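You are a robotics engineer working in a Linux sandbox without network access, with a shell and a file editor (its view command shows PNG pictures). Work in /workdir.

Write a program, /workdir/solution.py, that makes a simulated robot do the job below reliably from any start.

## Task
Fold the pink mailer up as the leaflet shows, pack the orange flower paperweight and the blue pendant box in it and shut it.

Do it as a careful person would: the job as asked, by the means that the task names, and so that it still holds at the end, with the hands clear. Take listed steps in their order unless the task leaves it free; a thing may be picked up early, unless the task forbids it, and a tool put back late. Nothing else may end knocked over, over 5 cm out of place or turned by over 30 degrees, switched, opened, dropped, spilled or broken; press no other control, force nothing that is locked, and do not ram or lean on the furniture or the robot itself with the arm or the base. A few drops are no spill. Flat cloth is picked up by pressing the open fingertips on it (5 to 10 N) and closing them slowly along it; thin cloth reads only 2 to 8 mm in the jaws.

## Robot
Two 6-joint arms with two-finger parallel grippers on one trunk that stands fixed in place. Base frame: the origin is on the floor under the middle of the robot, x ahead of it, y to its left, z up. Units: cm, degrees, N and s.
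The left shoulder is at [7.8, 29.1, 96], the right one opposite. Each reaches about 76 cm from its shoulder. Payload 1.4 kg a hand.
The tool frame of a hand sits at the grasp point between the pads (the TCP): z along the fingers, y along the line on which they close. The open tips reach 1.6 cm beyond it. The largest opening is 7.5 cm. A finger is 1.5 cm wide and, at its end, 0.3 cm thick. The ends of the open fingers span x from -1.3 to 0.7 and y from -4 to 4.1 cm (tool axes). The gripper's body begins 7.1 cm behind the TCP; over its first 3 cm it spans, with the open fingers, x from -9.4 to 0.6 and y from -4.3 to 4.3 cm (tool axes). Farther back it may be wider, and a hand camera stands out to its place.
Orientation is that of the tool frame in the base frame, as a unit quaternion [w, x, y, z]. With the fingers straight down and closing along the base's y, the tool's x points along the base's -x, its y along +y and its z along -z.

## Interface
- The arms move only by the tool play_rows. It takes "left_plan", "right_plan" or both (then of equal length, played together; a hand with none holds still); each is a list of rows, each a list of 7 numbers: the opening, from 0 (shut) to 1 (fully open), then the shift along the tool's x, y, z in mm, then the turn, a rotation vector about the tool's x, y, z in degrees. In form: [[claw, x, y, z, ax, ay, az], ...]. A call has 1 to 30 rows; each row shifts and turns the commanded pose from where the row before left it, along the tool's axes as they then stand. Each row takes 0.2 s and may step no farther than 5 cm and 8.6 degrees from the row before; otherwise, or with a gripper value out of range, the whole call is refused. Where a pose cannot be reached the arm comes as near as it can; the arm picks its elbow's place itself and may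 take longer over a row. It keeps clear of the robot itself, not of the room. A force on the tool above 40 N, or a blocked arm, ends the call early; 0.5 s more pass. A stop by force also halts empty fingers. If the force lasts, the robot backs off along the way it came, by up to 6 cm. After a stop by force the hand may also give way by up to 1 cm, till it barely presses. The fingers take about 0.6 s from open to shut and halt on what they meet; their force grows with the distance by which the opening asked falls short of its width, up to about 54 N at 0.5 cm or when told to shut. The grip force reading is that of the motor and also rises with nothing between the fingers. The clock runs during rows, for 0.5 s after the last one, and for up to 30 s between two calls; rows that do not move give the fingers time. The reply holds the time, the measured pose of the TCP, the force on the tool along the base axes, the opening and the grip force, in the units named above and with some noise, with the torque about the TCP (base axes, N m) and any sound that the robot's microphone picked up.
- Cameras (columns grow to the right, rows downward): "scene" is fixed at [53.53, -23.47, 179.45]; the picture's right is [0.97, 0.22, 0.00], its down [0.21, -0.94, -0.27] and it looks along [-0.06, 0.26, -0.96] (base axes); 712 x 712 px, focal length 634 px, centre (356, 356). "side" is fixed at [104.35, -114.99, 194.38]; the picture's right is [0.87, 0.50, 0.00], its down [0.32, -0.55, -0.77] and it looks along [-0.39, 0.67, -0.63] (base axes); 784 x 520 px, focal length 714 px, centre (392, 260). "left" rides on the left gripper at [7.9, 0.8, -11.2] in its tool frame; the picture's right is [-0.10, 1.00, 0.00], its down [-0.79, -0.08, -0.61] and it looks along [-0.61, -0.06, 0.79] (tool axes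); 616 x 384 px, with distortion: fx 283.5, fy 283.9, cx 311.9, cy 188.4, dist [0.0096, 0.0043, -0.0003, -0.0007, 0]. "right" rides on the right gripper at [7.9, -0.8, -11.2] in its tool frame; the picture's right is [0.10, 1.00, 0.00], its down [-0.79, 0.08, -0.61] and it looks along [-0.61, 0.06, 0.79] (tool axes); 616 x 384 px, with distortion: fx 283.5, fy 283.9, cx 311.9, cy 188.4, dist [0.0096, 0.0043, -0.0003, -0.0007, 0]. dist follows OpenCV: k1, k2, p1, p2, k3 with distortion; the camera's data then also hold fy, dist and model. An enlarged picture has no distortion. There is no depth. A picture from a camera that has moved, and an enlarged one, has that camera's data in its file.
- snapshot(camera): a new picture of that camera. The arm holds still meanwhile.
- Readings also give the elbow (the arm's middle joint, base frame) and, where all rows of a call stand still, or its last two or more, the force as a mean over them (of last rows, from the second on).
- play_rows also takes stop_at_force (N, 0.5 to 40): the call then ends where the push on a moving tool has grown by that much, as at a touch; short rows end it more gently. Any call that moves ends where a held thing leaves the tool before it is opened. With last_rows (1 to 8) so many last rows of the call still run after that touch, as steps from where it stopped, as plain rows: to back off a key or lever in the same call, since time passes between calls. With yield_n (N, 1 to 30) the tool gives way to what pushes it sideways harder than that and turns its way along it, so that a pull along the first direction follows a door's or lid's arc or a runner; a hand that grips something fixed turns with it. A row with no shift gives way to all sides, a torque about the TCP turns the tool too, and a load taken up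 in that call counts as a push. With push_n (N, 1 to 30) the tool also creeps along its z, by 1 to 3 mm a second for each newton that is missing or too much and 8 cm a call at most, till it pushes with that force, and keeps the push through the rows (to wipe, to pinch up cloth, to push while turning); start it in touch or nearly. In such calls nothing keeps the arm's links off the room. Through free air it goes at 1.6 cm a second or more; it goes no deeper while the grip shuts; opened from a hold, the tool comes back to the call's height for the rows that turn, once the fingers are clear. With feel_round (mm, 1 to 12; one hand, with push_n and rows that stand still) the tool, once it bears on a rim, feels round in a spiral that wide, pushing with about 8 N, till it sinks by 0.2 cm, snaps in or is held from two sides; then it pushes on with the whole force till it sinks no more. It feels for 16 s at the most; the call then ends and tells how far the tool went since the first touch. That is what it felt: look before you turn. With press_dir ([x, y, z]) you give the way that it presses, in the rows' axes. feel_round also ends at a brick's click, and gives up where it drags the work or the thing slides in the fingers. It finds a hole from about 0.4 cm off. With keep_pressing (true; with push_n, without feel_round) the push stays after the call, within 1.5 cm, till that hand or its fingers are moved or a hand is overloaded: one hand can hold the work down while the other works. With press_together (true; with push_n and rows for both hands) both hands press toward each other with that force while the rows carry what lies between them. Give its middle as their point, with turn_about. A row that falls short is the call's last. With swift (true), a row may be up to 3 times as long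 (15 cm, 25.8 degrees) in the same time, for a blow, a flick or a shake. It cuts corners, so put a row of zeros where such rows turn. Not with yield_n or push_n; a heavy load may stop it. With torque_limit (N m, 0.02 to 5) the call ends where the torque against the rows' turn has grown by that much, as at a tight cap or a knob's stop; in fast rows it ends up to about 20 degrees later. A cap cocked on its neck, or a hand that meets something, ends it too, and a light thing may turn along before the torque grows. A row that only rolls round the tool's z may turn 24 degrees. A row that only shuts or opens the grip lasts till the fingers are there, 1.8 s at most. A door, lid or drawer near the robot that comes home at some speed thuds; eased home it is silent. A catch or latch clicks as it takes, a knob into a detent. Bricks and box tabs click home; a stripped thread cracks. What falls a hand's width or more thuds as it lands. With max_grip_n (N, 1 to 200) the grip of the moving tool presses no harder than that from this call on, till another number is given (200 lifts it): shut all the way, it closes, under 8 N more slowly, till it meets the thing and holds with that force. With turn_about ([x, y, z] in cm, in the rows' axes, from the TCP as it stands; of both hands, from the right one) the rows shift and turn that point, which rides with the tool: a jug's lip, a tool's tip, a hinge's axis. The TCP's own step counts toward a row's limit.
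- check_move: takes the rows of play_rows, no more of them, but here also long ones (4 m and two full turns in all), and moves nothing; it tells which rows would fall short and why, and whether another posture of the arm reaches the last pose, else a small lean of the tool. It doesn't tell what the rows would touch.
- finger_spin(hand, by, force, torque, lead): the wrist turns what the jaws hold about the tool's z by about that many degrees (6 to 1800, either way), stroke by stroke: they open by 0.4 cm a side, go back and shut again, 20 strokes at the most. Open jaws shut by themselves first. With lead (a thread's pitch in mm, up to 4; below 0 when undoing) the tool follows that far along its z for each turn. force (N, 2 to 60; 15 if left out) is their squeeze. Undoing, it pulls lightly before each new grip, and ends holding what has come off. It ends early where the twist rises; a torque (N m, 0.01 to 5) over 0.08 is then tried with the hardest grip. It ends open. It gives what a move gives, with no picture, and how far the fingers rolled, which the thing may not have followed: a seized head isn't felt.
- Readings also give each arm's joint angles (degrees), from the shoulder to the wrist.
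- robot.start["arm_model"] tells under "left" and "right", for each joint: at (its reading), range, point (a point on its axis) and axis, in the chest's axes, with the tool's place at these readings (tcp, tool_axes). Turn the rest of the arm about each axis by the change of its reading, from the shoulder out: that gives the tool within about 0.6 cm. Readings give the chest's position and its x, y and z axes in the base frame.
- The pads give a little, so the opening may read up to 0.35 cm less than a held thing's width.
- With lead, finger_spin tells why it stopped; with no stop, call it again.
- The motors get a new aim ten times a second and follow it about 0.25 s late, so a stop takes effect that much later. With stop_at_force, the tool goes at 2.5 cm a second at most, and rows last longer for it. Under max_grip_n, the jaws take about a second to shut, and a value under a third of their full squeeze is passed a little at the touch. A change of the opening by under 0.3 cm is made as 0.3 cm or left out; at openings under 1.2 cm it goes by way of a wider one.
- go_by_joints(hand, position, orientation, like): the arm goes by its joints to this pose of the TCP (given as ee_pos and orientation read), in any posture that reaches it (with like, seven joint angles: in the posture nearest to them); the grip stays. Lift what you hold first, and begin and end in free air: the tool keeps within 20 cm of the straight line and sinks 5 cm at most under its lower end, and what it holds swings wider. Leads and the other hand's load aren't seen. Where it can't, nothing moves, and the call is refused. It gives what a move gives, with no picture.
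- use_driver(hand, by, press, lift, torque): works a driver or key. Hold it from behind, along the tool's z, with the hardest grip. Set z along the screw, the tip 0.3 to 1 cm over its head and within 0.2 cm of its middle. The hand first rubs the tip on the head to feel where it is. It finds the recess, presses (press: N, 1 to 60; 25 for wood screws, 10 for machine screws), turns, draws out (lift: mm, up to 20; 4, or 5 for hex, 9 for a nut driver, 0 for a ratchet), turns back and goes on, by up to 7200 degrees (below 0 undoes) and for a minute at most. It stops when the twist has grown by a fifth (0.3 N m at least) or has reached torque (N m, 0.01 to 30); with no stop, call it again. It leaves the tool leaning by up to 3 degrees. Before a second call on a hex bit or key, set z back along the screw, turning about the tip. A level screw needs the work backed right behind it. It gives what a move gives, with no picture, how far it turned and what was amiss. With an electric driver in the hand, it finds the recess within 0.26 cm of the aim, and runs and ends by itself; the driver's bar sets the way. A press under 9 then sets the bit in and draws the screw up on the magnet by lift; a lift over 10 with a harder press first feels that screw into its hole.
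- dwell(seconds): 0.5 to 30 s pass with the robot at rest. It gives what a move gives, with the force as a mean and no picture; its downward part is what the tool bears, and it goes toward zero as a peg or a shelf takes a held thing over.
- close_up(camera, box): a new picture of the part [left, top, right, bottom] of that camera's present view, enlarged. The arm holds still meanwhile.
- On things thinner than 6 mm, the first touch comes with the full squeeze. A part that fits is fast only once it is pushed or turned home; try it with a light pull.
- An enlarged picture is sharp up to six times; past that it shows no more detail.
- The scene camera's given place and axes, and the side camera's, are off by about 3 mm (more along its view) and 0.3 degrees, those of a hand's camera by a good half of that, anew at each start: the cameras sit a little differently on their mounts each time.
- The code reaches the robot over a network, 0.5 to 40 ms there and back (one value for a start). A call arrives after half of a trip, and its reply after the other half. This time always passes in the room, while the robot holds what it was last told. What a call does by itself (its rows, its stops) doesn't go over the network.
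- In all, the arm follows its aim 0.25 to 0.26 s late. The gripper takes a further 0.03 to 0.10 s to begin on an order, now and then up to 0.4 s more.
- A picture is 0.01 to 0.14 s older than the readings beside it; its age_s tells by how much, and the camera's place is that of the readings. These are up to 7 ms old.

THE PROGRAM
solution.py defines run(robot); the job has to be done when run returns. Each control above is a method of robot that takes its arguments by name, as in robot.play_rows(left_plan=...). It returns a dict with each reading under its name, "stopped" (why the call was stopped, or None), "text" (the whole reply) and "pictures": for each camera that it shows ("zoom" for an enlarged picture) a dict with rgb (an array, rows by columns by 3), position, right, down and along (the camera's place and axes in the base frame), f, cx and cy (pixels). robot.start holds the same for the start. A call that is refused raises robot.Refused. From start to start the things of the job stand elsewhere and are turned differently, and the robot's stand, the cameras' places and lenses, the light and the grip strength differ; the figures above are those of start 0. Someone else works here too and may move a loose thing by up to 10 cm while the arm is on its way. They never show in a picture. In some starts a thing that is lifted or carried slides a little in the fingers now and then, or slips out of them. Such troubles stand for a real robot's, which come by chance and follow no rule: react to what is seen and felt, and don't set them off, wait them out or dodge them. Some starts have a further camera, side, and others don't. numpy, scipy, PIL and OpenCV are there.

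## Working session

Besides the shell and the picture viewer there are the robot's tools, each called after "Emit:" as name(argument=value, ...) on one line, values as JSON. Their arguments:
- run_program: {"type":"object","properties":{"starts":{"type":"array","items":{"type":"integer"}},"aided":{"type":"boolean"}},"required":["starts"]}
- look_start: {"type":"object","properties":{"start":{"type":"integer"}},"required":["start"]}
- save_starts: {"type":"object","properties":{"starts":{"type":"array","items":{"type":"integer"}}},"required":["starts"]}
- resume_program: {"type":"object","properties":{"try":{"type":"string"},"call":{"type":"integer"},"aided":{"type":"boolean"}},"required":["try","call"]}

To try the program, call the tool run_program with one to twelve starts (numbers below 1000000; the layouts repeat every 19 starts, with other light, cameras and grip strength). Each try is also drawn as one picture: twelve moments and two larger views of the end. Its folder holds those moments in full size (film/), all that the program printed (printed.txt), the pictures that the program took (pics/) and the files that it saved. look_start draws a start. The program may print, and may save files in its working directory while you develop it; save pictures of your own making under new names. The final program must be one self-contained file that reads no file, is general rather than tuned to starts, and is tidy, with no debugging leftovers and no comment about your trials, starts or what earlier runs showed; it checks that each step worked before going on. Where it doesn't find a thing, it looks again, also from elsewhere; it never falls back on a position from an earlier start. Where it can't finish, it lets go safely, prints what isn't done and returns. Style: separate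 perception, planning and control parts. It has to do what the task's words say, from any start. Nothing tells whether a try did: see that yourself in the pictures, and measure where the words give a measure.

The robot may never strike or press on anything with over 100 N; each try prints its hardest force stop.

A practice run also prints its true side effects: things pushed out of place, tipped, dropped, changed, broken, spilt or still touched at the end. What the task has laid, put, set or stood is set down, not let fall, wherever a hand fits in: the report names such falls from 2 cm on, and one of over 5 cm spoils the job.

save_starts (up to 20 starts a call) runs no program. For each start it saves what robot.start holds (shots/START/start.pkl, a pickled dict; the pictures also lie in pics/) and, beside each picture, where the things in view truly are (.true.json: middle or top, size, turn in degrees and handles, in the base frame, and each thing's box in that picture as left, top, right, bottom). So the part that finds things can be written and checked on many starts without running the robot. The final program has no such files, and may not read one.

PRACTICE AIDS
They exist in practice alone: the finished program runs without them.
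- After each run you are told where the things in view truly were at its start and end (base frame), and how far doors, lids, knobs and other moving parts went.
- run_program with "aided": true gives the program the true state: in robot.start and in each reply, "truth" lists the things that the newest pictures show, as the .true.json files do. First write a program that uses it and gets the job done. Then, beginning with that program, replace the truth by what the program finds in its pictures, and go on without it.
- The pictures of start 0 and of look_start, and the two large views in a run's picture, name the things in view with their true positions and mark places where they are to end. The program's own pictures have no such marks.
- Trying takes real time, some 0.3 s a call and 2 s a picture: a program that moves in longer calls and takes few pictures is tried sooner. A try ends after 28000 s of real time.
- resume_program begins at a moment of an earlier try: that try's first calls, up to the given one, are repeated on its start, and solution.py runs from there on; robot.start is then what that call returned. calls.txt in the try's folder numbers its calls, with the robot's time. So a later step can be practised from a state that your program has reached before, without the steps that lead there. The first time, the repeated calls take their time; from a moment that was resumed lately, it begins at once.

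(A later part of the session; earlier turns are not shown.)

```bash
cd /workdir && wc -l src/*.py && cat b2.sh && cat src/a_geom.py src/b_model.py
```

```text
  160 src/a_geom.py
   86 src/b_model.py
  174 src/c_plan.py
  149 src/d_ctrl.py
   15 src/dev1.py
   44 src/dev2.py
   30 src/e1.py
   23 src/e10.py
    9 src/e11.py
   20 src/e12.py
    9 src/e13.py
   27 src/e14.py
   20 src/e15.py
   10 src/e16.py
   14 src/e17.py
   10 src/e18.py
    8 src/e19.py
   25 src/e2.py
   11 src/e20.py
   18 src/e3.py
   25 src/e4.py
   24 src/e5.py
   16 src/e6.py
    8 src/e7.py
   26 src/e8.py
    6 src/e9.py
  108 src/extra1.py
   26 src/kin0.py
   46 src/lib0.py
  117 src/lib1.py
  185 src/x_lab.py
 1449 total
#!/bin/bash
# b2.sh exp [run mark]
( cat src/a_geom.py src/b_model.py src/c_plan.py src/d_ctrl.py src/dev2.py src/x_lab.py src/$1.py
if [ -n "$2" ]; then echo "STATE='$(base64 -w0 runs/$2/mark_$3.pkl)'"; grep "MARK $3 " runs/$2/printed.txt >&2; else echo STATE=None; fi ) > solution.py
python3 -c "import ast;ast.parse(open('solution.py').read())"
import time

import cv2
import numpy as np
from scipy.spatial.transform import Rotation

# ============================================================================ geometry

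X, Y, Z = np.eye(3)


def unit(v):
    v = np.asarray(v, float)
    return v / np.maximum(np.linalg.norm(v, axis=-1, keepdims=True), 1e-9)


def sin(deg):
    return np.sin(np.radians(deg))


def cos(deg):
    return np.cos(np.radians(deg))


def wrap(deg, period=360):
    return (deg + period / 2) % period - period / 2


def turn(axis, deg):
    """Rotation matrices about a unit axis; the angle may be an array."""
    k = np.cross(np.eye(3), axis)
    deg = np.asarray(deg, float)[..., None, None]
    return np.eye(3) + sin(deg) * k + (1 - cos(deg)) * (k @ k)


def rot_exp(vec):
    return Rotation.from_rotvec(np.radians(vec)).as_matrix()


def rot_log(R):
    return np.degrees(Rotation.from_matrix(R).as_rotvec())


def apply(R, v):
    return (R @ np.asarray(v, float)[..., None])[..., 0]


def transpose(R):
    return np.swapaxes(R, -1, -2)


# ============================================================================ the arms

SIDE = {"left": 1, "right": -1}
OTHER = {"left": "right", "right": "left"}
JOINT_RANGE = np.array([[-148, 173], [-88, 118], [2, 175], [-88, 88], [2, 178], [-118, 118.0]])
JOINT_FRICTION = np.array([0.3, 1.05, 0.9, 0.7, 0.65, 0.6])  # dead band, degrees
JOINT_STIFFNESS = np.array([80, 80, 80, 10, 10, 10.0])  # N m per radian
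UPPER_ARM, FOREARM, WRIST = np.array([0, 0, 26.4]), np.array([-6, 0, 24.5]), 7.4
TIP = np.array([-0.1, 0, 1.6])  # the middle between the fingertips, from the TCP
HAND = np.array([4.4, 0, 16.63]) + TIP  # the same point, from the wrist
FULL_GAP = 7.5
FINGERS_DOWN = np.diag([-1.0, 1, -1])


def link_frames(hand, q):
    """(origin, axes) of the upper arm, the forearm, the wrist link and the fingertips."""
    side = SIDE[hand]
    q = np.moveaxis(np.asarray(q, float), -1, 0)
    swing = turn(Z, -side * q[0])
    upper, fore, wrist = (swing @ turn(Y, a) for a in np.cumsum(q[1:4], axis=0))
    tool = wrist @ turn(X, -side * (q[4] - 90)) @ turn(Z, -side * q[5])
    shoulder = np.array([6, 30 * side, 96]) + 2 * swing[..., 0]
    elbow = shoulder + upper @ UPPER_ARM
    knuckle = elbow + fore @ FOREARM
    centre = knuckle + WRIST * wrist[..., 2]
    return (shoulder, upper), (elbow, fore), (centre, wrist), (centre + tool @ HAND, tool)


def forward(hand, q):
    return link_frames(hand, q)[3]


def inverse(hand, tip, R):
    """Joint angles for a pose of the fingertips, and the degrees left to the nearest limit."""
    side = SIDE[hand]
    w = np.moveaxis(tip - R @ HAND - [6, 30 * side, 96], -1, 0)
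    azimuth = np.degrees(np.arctan2(w[1], w[0]))
    M = turn(Z, -azimuth) @ R
    pitch = np.degrees(np.arctan2(M[..., 0, 2], M[..., 2, 2])) % 360
    yaw = np.degrees(np.arcsin(np.clip(-M[..., 1, 2], -1, 1)))
    M = turn(X, -yaw) @ turn(Y, -pitch) @ M
    roll = np.degrees(np.arctan2(M[..., 1, 0], M[..., 0, 0]))
    out, up = np.hypot(w[0], w[1]) - 2 - WRIST * sin(pitch), w[2] - WRIST * cos(pitch)
    a, b = np.linalg.norm(UPPER_ARM), np.linalg.norm(FOREARM)
    stretch = (out**2 + up**2 - a * a - b * b) / (2 * a * b)
    bend = np.degrees(np.arccos(np.clip(stretch, -1, 1)))
    lift = np.degrees(np.arctan2(out, up) - np.arctan2(b * sin(bend), a + b * cos(bend)))
    elbow = bend + np.degrees(np.arctan2(-FOREARM[0], FOREARM[2]))
    q = np.stack([-side * azimuth, lift, elbow, pitch - lift - elbow, 90 - side * yaw, -side * roll], -1)
    spare = np.minimum(q - JOINT_RANGE[:, 0], JOINT_RANGE[:, 1] - q).min(-1)
    return q, np.minimum(spare, np.where(stretch < 1, 0.4 * bend - 4, 100 * (1 - stretch) - 4))


def jacobian(hand, q):
    """Shift (cm) and turn (degrees) of the fingertips for a degree of each joint."""
    side = SIDE[hand]
    (shoulder, upper), (elbow, fore), (centre, wrist), (tip, tool) = link_frames(hand, q)
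    points = [shoulder - 2 * np.cross(upper[:, 1], Z), shoulder, elbow, elbow + fore @ FOREARM, centre, centre]
    axes = np.array([-side * Z, upper[:, 1], upper[:, 1], upper[:, 1], -side * wrist[:, 0], -side * tool[:, 2]])
    return np.r_[np.radians(np.cross(axes, tip - np.array(points))).T, axes.T]


def beads(a, b, n):
    return np.linspace(np.array(a, float), np.array(b, float), n)


# Spheres (x, y, z, radius) that fill each link, in its frame.
UPPER_BALLS = beads((0, 0, 8, 4), (0, 0, 26.4, 4.2), 4)
FORE_BALLS = np.r_[beads((-5.5, 0, 3, 3.8), (-6, 0, 20, 3.4), 5), [(-6, -1.2, 24.5, 3.6), (-6, 1.2, 24.5, 3.6)]]
WRIST_BALLS = np.array([(-4, 0, -4.5, 3.3), (-4.5, 0, 0, 3.6), (-7.3, 0, 0, 3.6), (0, 0, 0, 3.5)])
PALM_BALLS = np.array(
    [(-4.3, 0, -12.5, 3.2), (-4.3, 0, -15.5, 3.2)]
    + [(x, y, -9.4, 1.6) for x in (-8, -4.3, -0.5) for y in (-3.5, 0, 3.5)]
    + [(1, 0, -13.7, 1), (3.4, 0, -13.7, 1), (5.8, 0, -13.7, 1), (8.8, 0, -13.7, 2.4)]
)
FINGER_BALLS = np.array(
    [(0, 0.2, -0.4, 0.35), (0.3, 0.25, -1.3, 0.35), (-0.7, 0.25, -1.3, 0.35), (0.2, 0.35, -2.5, 0.45),
     (-1.6, 0.35, -2.5, 0.45), (0.1, 0.55, -4, 0.6), (-1.3, 0.55, -4, 0.6), (-2.6, 0.5, -4, 0.55),
     (-0.2, 0.9, -5.7, 0.9), (-2.2, 0.9, -5.7, 0.9), (-4.2, 0.7, -5.9, 0.8), (-0.5, 1.2, -7.5, 1.2),
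     (-3.2, 1.2, -7.5, 1.2), (-5.8, 0.9, -7.6, 0.9), (-8.4, 0.8, -8.2, 0.9)]
)
RADII = np.concatenate([b[:, 3] for b in (UPPER_BALLS, FORE_BALLS, WRIST_BALLS, PALM_BALLS, FINGER_BALLS, FINGER_BALLS)])
FROM_TIP = np.r_[np.full(len(RADII) - 2 * len(FINGER_BALLS), 12.0), -FINGER_BALLS[:, 2], -FINGER_BALLS[:, 2]]


def arm_balls(hand, q, gap):
    """Centres of the spheres that fill an arm, for any number of postures."""
    upper, fore, wrist, tool = link_frames(hand, q)
    finger = FINGER_BALLS[:, :3] + np.asarray(gap, float)[..., None, None] / 2 * Y
    parts = ((upper, UPPER_BALLS), (fore, FORE_BALLS), (wrist, WRIST_BALLS), (tool, PALM_BALLS),
             (tool, finger), (tool, finger * [1, -1, 1]))
    return np.concatenate([p[..., None, :] + balls[..., :3] @ transpose(R) for (p, R), balls in parts], -2)


class Block:
    """A box-shaped obstacle, given by its corners in a frame."""

    def __init__(self, low, high, origin=(0, 0, 0), axes=np.eye(3)):
        low, high = np.array(low, float), np.array(high, float)
        self.axes, self.half = axes, (high - low) / 2
        self.centre = origin + axes @ (low + high) / 2

    def distance(self, points):
        d = np.abs((points - self.centre) @ self.axes) - self.half
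        return np.linalg.norm(np.maximum(d, 0), axis=-1) + np.minimum(d.max(-1), 0)


BEAM = Block((-7.5, -43, 79.8), (16.4, 43, 85.8))
MAST = Block((-7, -5, 85), (3, 5, 160))


# ============================================================================ the mailer

TABLE = 74.0
CARD = 0.3  # thickness
HALF_DEPTH, EAR_U, WALL_U, TOP_U, INNER_U, WING_U = 5.15, 8.49, 8.83, 14.12, 14.81, 7.7
LID_V, TUCK_V = 10.46, 20.42


def blank_panels():
    """name: (parent, point on the crease, way out from it, outline); u to the right, v to the lid."""

    def both(half):
        return half + [(-u, v) for u, v in half[::-1]]

    ear = [(8.5, 5.5), (12.83, 5.5), (13.22, 5.92), (13.22, 8.67), (10.8, 10.07), (8.5, 10.25)]
    front = both([(0.3, -9.35), (0.78, -9.64), (1.07, -10.37), (8.5, -10.37), (8.5, -5.15)])
    tuck = both([(7.24, 20.42), (7.24, 22.86), (7.07, 23.7), (6.6, 24.42), (5.88, 24.89), (5.04, 25.06)])
    panels = {
        "base": (None, (0, 0), (0, 0), both([(8.83, -5.15), (8.83, 5.15)])),
        "front wall": ("base", (0, -HALF_DEPTH), (0, -1), front),
        "back wall": ("base", (0, HALF_DEPTH), (0, 1), both([(8.5, 5.15), (8.5, 10.46)])),
        "lid": ("back wall", (0, LID_V), (0, 1), both([(7.74, 10.46), (7.74, 20.42)])),
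        "tuck flap": ("lid", (0, TUCK_V), (0, 1), tuck),
    }
    for side, s in (("right", 1), ("left", -1)):
        for name, parent, crease, outline in (
            ("front ear", "front wall", EAR_U, [(u, -v) for u, v in ear[::-1]]),
            ("back ear", "back wall", EAR_U, ear),
            ("outer wall", "base", WALL_U, [(8.83, -5.15), (9.4, -5.28), (14.12, -5.28), (14.12, 5.28), (9.4, 5.28), (8.83, 5.15)]),
            ("wall top", side + " outer wall", TOP_U, [(14.12, -4.9), (14.81, -4.87), (14.81, 4.87), (14.12, 4.9)]),
            ("inner wall", side + " wall top", INNER_U, [(14.81, -4.87), (19.88, -4.56), (19.88, 4.56), (14.81, 4.87)]),
            ("lid wing", "lid", WING_U, [(7.74, 10.7), (8.5, 10.85), (9.15, 11.2), (9.85, 11.8), (10.6, 12.6), (12.08, 14.96), (12.08, 18.2), (7.74, 19.75)]),
        ):
            panels[f"{side} {name}"] = (parent, (s * crease, 0), (s, 0), [(s * u, v) for u, v in outline[::s]])
    flat = lambda points: np.pad(np.array(points, float), [(0, 0)] * (np.ndim(points) - 1) + [(0, 1)])
    return {name: (parent, flat(at), flat(way), flat(outline)) for name, (parent, at, way, outline) in panels.items()}


PANELS = blank_panels()


class Mailer:
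    """Where the mailer lies and how far each crease is folded."""

    def __init__(self, xy, yaw, folds=()):
        self.origin, self.yaw = np.array([xy[0], xy[1], TABLE]), yaw
        self.axes = turn(Z, yaw)
        self.folds = {name: 0.0 for name in PANELS}
        self.folds.update(folds)

    def folded(self, changes):
        return Mailer(self.origin, self.yaw, {**self.folds, **changes})

    def at(self, u, v, height=0.0):
        return self.origin + self.axes @ [u, v, height]

    def way(self, u, v, up=0.0):
        return self.axes @ [u, v, up]

    def frames(self):
        """For each panel the (origin, axes) that take a point of the flat blank to its place."""
        frames = {"base": (self.origin + CARD / 2 * Z, self.axes)}
        for name, (parent, crease, way, _) in PANELS.items():
            if parent:
                origin, axes = frames[parent]
                fold = turn(np.cross(way, Z), self.folds[name])
                frames[name] = (origin + axes @ (crease - fold @ crease), axes @ fold)
        return frames

    def on(self, panel, u, v, inward=0.0):
        """The place of a panel's point, which is given as on the flat blank."""
        origin, axes = self.frames()[panel]
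        return origin + axes @ [u, v, inward]

    def facing(self, panel):
        """The way that a panel's inner face looks."""
        return self.frames()[panel][1][:, 2]

    def blocks(self):
        blocks = {}
        for name, frame in self.frames().items():
            outline = PANELS[name][3]
            blocks[name] = Block(outline.min(0) - CARD / 2 * Z, outline.max(0) + CARD / 2 * Z, *frame)
        return blocks
```

```bash
cd /workdir && cat src/c_plan.py src/d_ctrl.py
```

```text
# ============================================================================ planning

REST = np.array([0, -12, 82, 80, 90, 0.0])  # joint angles of an arm that is out of the way
NO_LOAD = np.zeros(6)


class Stuck(Exception):
    """A step can't be planned or didn't work."""


def hand_attitudes():
    leans = [np.eye(3)]
    for tilt in range(8, 73, 8):
        count = 4 * max(2, round(tilt / 8 + 0.6))
        leans += [turn(np.array([cos(a), sin(a), 0]), tilt) for a in np.arange(count) * 360 / count]
    return np.array([lean @ turn(Z, roll) @ FINGERS_DOWN for lean in leans for roll in range(0, 360, 30)])


ATTITUDES = hand_attitudes()


def tip_reach(R, way, gap=0.0):
    """How far the fingertips' ends stand out from their middle along a way."""
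    along = np.abs(way @ R)
    return 0.55 * along[..., 0] + (0.22 + gap / 2) * along[..., 1]


class Scene:
    """What the arms have to keep clear of."""

    def __init__(self, mailer, things):
        self.mailer, self.things = mailer, things

    def clearance(self, balls, mailer=None, touching=(), other=None):
        """Spare room of arm postures, in cm beyond what is needed."""
        room = np.minimum(BEAM.distance(balls), MAST.distance(balls)) - RADII - 2
        room[..., :2] = 9
        near_tip = np.minimum(0.12 * FROM_TIP, 1)
        for name, block in self.things.items():
            gaps = block.distance(balls) - RADII - near_tip
            room = np.minimum(room, np.where(FROM_TIP < 8, 9, gaps) if name in touching else gaps)
        gaps = balls[..., 2] - TABLE
        for name, block in (mailer or self.mailer).blocks().items():
            distance = block.distance(balls)
            gaps = np.minimum(gaps, np.where(FROM_TIP < 7, 9, distance) if name in touching else distance)
        gaps = (gaps - RADII) / np.maximum(near_tip, 0.3) - 0.6
        room = np.minimum(room, np.where(FROM_TIP < (2 if touching else 0), 9, gaps)).min(-1)
        return room if other is None else np.minimum(room, arm_clearance(balls, other))


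def arm_clearance(balls, other):
    """Spare room between postures of one arm and one or more of the other."""
    other = other.reshape(-1, 3)
    radii = np.resize(RADII, len(other))
    squares = (balls**2).sum(-1)[..., None] + (other**2).sum(-1) - 2 * balls @ other.T
    return ((np.sqrt(np.maximum(squares, 0)) - radii).min(-1) - RADII).min(-1) - 1.3


def tightness(room):
    return np.where(room < 0, 40 - 20 * room, 0) + 1.5 * np.maximum(2 - room, 0) ** 2


class Station:
    """A place that the fingertips have to pass, with what is asked of the hand there.

    place and liking are functions of the hand's attitudes; liking is a cost, about 1 for a fair one.
    """

    def __init__(self, place, liking, gap=0.0, mailer=None, touching=(), load=NO_LOAD, steady=1.0, turned=np.eye(3), attitudes=None):
        self.place = place if callable(place) else lambda R: np.broadcast_to(place, R.shape[:-1])
        self.liking, self.gap, self.mailer, self.touching, self.steady = liking, gap, mailer, touching, steady
        self.load, self.turned, self.attitudes = np.r_[load, 0, 0, 0][:6], turned, attitudes


class Course:
    """The attitudes in which one hand can pass a row of stations."""

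    def __init__(self, scene, hand, stations, attitudes=None, keep=420):
        self.hand, self.stations, self.options = hand, stations, []
        usual = scene.mailer.axes @ ATTITUDES if attitudes is None else attitudes
        for station in stations:
            attitudes = usual if station.attitudes is None else station.attitudes
            R = station.turned @ attitudes
            tips = station.place(R)
            q, spare = inverse(hand, tips, R)
            cost = station.liking(R) + tightness((spare - 7) / 5)
            best = np.argsort(cost)[:keep]
            best = best[cost[best] <= max(35, cost.min())]
            balls = arm_balls(hand, q[best], station.gap)
            cost = cost[best] + tightness(scene.clearance(balls, station.mailer, station.touching))
            self.options.append((cost, q[best], tips[best], attitudes[best], balls))

    def best(self, other=None, start=None):
        """(cost, poses, spheres) of the best way through, past the other arm's spheres."""
        total, trail, before = None, [], None
        for station, (cost, q, _, R, balls) in zip(self.stations, self.options):
            if other is not None:
                cost = cost + tightness(arm_clearance(balls, other))
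            if total is None:
                total = cost if start is None else cost + np.abs(q - start).max(1) / 120
            else:
                swing = np.degrees(np.arccos(np.clip((np.einsum("aij,bij->ab", R, before[1]) - 1) / 2, -1, 1)))
                jump = np.abs(q[:, None] - before[0]).max(-1)
                step = total + station.steady * (swing / 25 + (swing / 22) ** 2) + 50 * (jump > 70)
                trail.append(step.argmin(1))
                total = cost + step.min(1)
            before = q, R
        picks = [total.argmin()]
        for back in trail[::-1]:
            picks.insert(0, back[picks[0]])
        chosen = [[part[k] for part in option] for option, k in zip(self.options, picks)]
        poses = [Pose(c[2], s.turned @ c[3], s.gap, s.load) for c, s in zip(chosen, self.stations)]
        return total.min(), poses, np.array([c[4] for c in chosen])


class Pose:
    """An aim for one hand: fingertips, attitude, opening and the push (N, N cm) to exert."""

    def __init__(self, tip, R, gap, load=NO_LOAD):
        self.tip, self.R, self.gap, self.load = np.array(tip, float), R, gap, np.r_[load, 0, 0, 0][:6]

    def but(self, shift=0.0, gap=None, load=None):
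        return Pose(self.tip + shift, self.R, self.gap if gap is None else gap, self.load if load is None else load)


def plan_transit(scene, hand, start, goal, gap, other):
    """Joint angles that lead an arm from one posture to another through free air."""
    nodes = [start, goal, REST]
    for end in (start, goal):
        tip, R = forward(hand, end)
        home = unit((forward(hand, REST)[0] - tip) * [1, 1, 0])
        for shift in (4 * Z, 10 * Z, 18 * Z, -6 * R[:, 2], 6 * home + 3 * Z, 10 * home + 12 * Z, 5 * X + 6 * Z):
            nodes.append(inverse(hand, tip + shift, R)[0])
    chance = np.random.default_rng(0)
    mix = chance.dirichlet([1, 1, 0.7], 90) @ np.array(nodes[:3])
    nodes = np.r_[nodes, mix + chance.normal(0, [12, 14, 14, 18, 18, 25], mix.shape)]
    room = lambda q: scene.clearance(arm_balls(hand, q, gap), other=other)
    spare = room(nodes)
    usable = (spare > 1) & (nodes > JOINT_RANGE[:, 0] + 6).all(1) & (nodes < JOINT_RANGE[:, 1] - 6).all(1) & (nodes[:, 2] > 30)
    usable[:2] = True
    nodes, spare = nodes[usable], spare[usable]
    length = (np.abs(nodes[:, None] - nodes) * [1.5, 1.5, 1.5, 1, 1, 0.8]).max(-1) + 8
    checked = set()
    for _ in range(250):
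        route = shortest_route(length)
        if route is None:
            break
        for a, b in zip(route, route[1:]):
            if (a, b) not in checked:
                checked.add((a, b))
                share = np.linspace(0, 1, int(length[a, b] / 3) + 2)
                ramp = share * length[a, b] / 15
                need = np.minimum(np.minimum(spare[a] - 0.2 + ramp, spare[b] - 0.2 + ramp[::-1]), 1)
                if (room(nodes[a] + share[:, None] * (nodes[b] - nodes[a])) < need).any():
                    length[a, b] = length[b, a] = np.inf
                    break
        else:
            return nodes[route[1:]]
    raise Stuck(f"no free way for the {hand} arm")


def shortest_route(length):
    """The shortest way from node 0 to node 1 of a graph, or None."""
    total, back = length[0].copy(), np.zeros(len(length), int)
    for _ in range(5):
        step = total[:, None] + length
        better = step.min(0) < total
        back, total = np.where(better, step.argmin(0), back), np.minimum(total, step.min(0))
    route = [1]
    while route[0]:
        route.insert(0, back[route[0]])
    return route if np.isfinite(total[1]) else None


# ============================================================================ control


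class Arm:
    """Turns aims into rows, making up for the joints' offsets, friction and give."""

    def __init__(self, hand, reading):
        self.hand, self.offset, self.rub = hand, np.zeros(6), np.zeros(6)
        self.read(reading)
        self.restart(self.gap)

    def read(self, reading):
        R = Rotation.from_quat(np.roll(reading[self.hand + "_orientation"], -1)).as_matrix()
        self.read_pose = reading[self.hand + "_ee_pos"] + R @ TIP, R
        self.read_joints = inverse(self.hand, *self.read_pose)[0]
        self.gap = reading[self.hand + "_finger_gap"]
        self.grip = reading[self.hand + "_gripper_force"]
        self.force = np.array(reading[self.hand + "_ft_force"])

    def restart(self, gap):
        """The command has become the measured pose."""
        self.command = self.read_pose
        self.aim = Pose(*self.pose, gap)

    @property
    def joints(self):
        return self.read_joints + self.offset

    @property
    def pose(self):
        return forward(self.hand, self.joints)

    @property
    def tip(self):
        return self.pose[0]

    @property
    def aim_joints(self):
        return inverse(self.hand, self.aim.tip, self.aim.R)[0]

    def balls(self):
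        return arm_balls(self.hand, self.aim_joints, self.aim.gap)

    def rows_to_joints(self, q, gap):
        tip, R = forward(self.hand, q)
        rows = []
        while True:
            now, axes = self.command
            shift = axes.T @ ((tip - R @ TIP) - (now - axes @ TIP))
            twist = rot_log(axes.T @ R)
            share = 1 / max(np.linalg.norm(shift) / 4.95, np.linalg.norm(twist) / 8.5, 1)
            turned = axes @ rot_exp(twist * share)
            self.command = now - axes @ TIP + axes @ shift * share + turned @ TIP, turned
            rows.append([float(x) for x in (np.clip(gap / FULL_GAP, 0, 1), *shift * share * 10, *twist * share)])
            if share == 1:
                return rows

    def deflection(self, pose):
        """Joint angles of a pose, and by how much its load bends the joints."""
        q = inverse(self.hand, pose.tip, pose.R)[0]
        torque = jacobian(self.hand, q).T @ np.r_[np.degrees(pose.load[:3]), pose.load[3:]] / 100
        return q, np.degrees(torque / JOINT_STIFFNESS)

    def rows_to(self, pose):
        (q, bend), (q_before, bend_before) = self.deflection(pose), self.deflection(self.aim)
        self.rub = np.clip(self.rub + (q - q_before + 0.3 * (bend - bend_before)) / 0.12, -1, 1)
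        self.aim = pose
        return self.rows_to_joints(q - self.offset + JOINT_FRICTION * self.rub + bend, pose.gap)

    def rows_along(self, poses, step=3.0, swing=6.0):
        rows = []
        for pose in poses:
            a = self.aim
            twist = rot_log(a.R.T @ pose.R)
            count = max(np.linalg.norm(pose.tip - a.tip) / step, np.linalg.norm(twist) / swing, np.linalg.norm((pose.load - a.load)[:3]) / 4, 1)
            for t in np.linspace(0, 1, int(np.ceil(count - 1e-6)) + 1)[1:]:
                rows += self.rows_to(Pose(a.tip + t * (pose.tip - a.tip), a.R @ rot_exp(t * twist), pose.gap, a.load + t * (pose.load - a.load)))
        return rows

    def rows_through(self, postures, gap):
        rows = []
        for q in postures:
            start = self.aim_joints
            tips, R = forward(self.hand, np.linspace(start, q, 9))
            travel = np.linalg.norm(np.diff(tips, axis=0), axis=1).max() / 4.2
            swing = np.linalg.norm(rot_log(transpose(R[:-1]) @ R[1:]), axis=1).max() / 7.6
            for between in np.linspace(start, q, int(8 * max(travel, swing)) + 2)[1:]:
                rows += self.rows_to(Pose(*forward(self.hand, between), gap))
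        return rows

    def rows_to_trim(self):
        """A nudge that takes each joint the last bit through its friction."""
        error = self.aim_joints - self.joints
        command, way = inverse(self.hand, *self.command)[0], np.sign(error)
        held = np.maximum((command - self.read_joints) * way, 0.7 * JOINT_FRICTION)
        off = np.abs(error) > [0.08, 0.1, 0.1, 0.2, 0.2, 0.5]
        self.rub = np.where(off, way, self.rub)
        return self.rows_to_joints(np.where(off, self.read_joints + error + way * held, command), self.aim.gap)


class Body:
    """Both arms, and the calls that move them."""

    def __init__(self, robot):
        self.robot, self.reading = robot, robot.start
        self.arms = {hand: Arm(hand, robot.start) for hand in SIDE}

    def note(self, reading):
        self.reading = reading
        for arm in self.arms.values():
            if arm.hand + "_ee_pos" in reading:
                arm.read(reading)
        return reading

    def play(self, plans, **options):
        """Plays rows; tells whether they ran to their end."""
        count = max(map(len, plans.values()))
        plans = {hand: rows + [[rows[-1][0], 0, 0, 0, 0, 0, 0]] * (count - len(rows)) for hand, rows in plans.items()}
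        for first in range(0, count, 30):
            reply = self.note(self.robot.play_rows(**{hand + "_plan": rows[first:first + 30] for hand, rows in plans.items()}, **options))
            if reply["stopped"] or "out of reach" in reply["text"]:
                for hand in plans:
                    self.arms[hand].restart(self.arms[hand].aim.gap)
                return False
        return True

    def move(self, hand, poses, step=3.0, swing=6.0, **options):
        return self.play({hand: self.arms[hand].rows_along(poses, step, swing)}, **options)

    def trim(self, hand, tolerance=0.12, tries=2):
        arm = self.arms[hand]
        for _ in range(tries):
            if np.linalg.norm(arm.tip - arm.aim.tip) > tolerance:
                self.play({hand: arm.rows_to_trim()})

    def travel(self, scene, hand, pose):
        """Takes a hand through free air to a pose."""
        arm = self.arms[hand]
        goal = inverse(hand, pose.tip, pose.R)[0]
        way = plan_transit(scene, hand, arm.aim_joints, goal, max(pose.gap, min(arm.gap, 3)), self.arms[OTHER[hand]].balls())
        return self.play({hand: arm.rows_through(way, pose.gap)})

    def rest(self, scene, hand):
        return self.travel(scene, hand, Pose(*forward(hand, REST), self.arms[hand].aim.gap))

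    def wait(self, seconds):
        self.note(self.robot.dwell(seconds=seconds))
```

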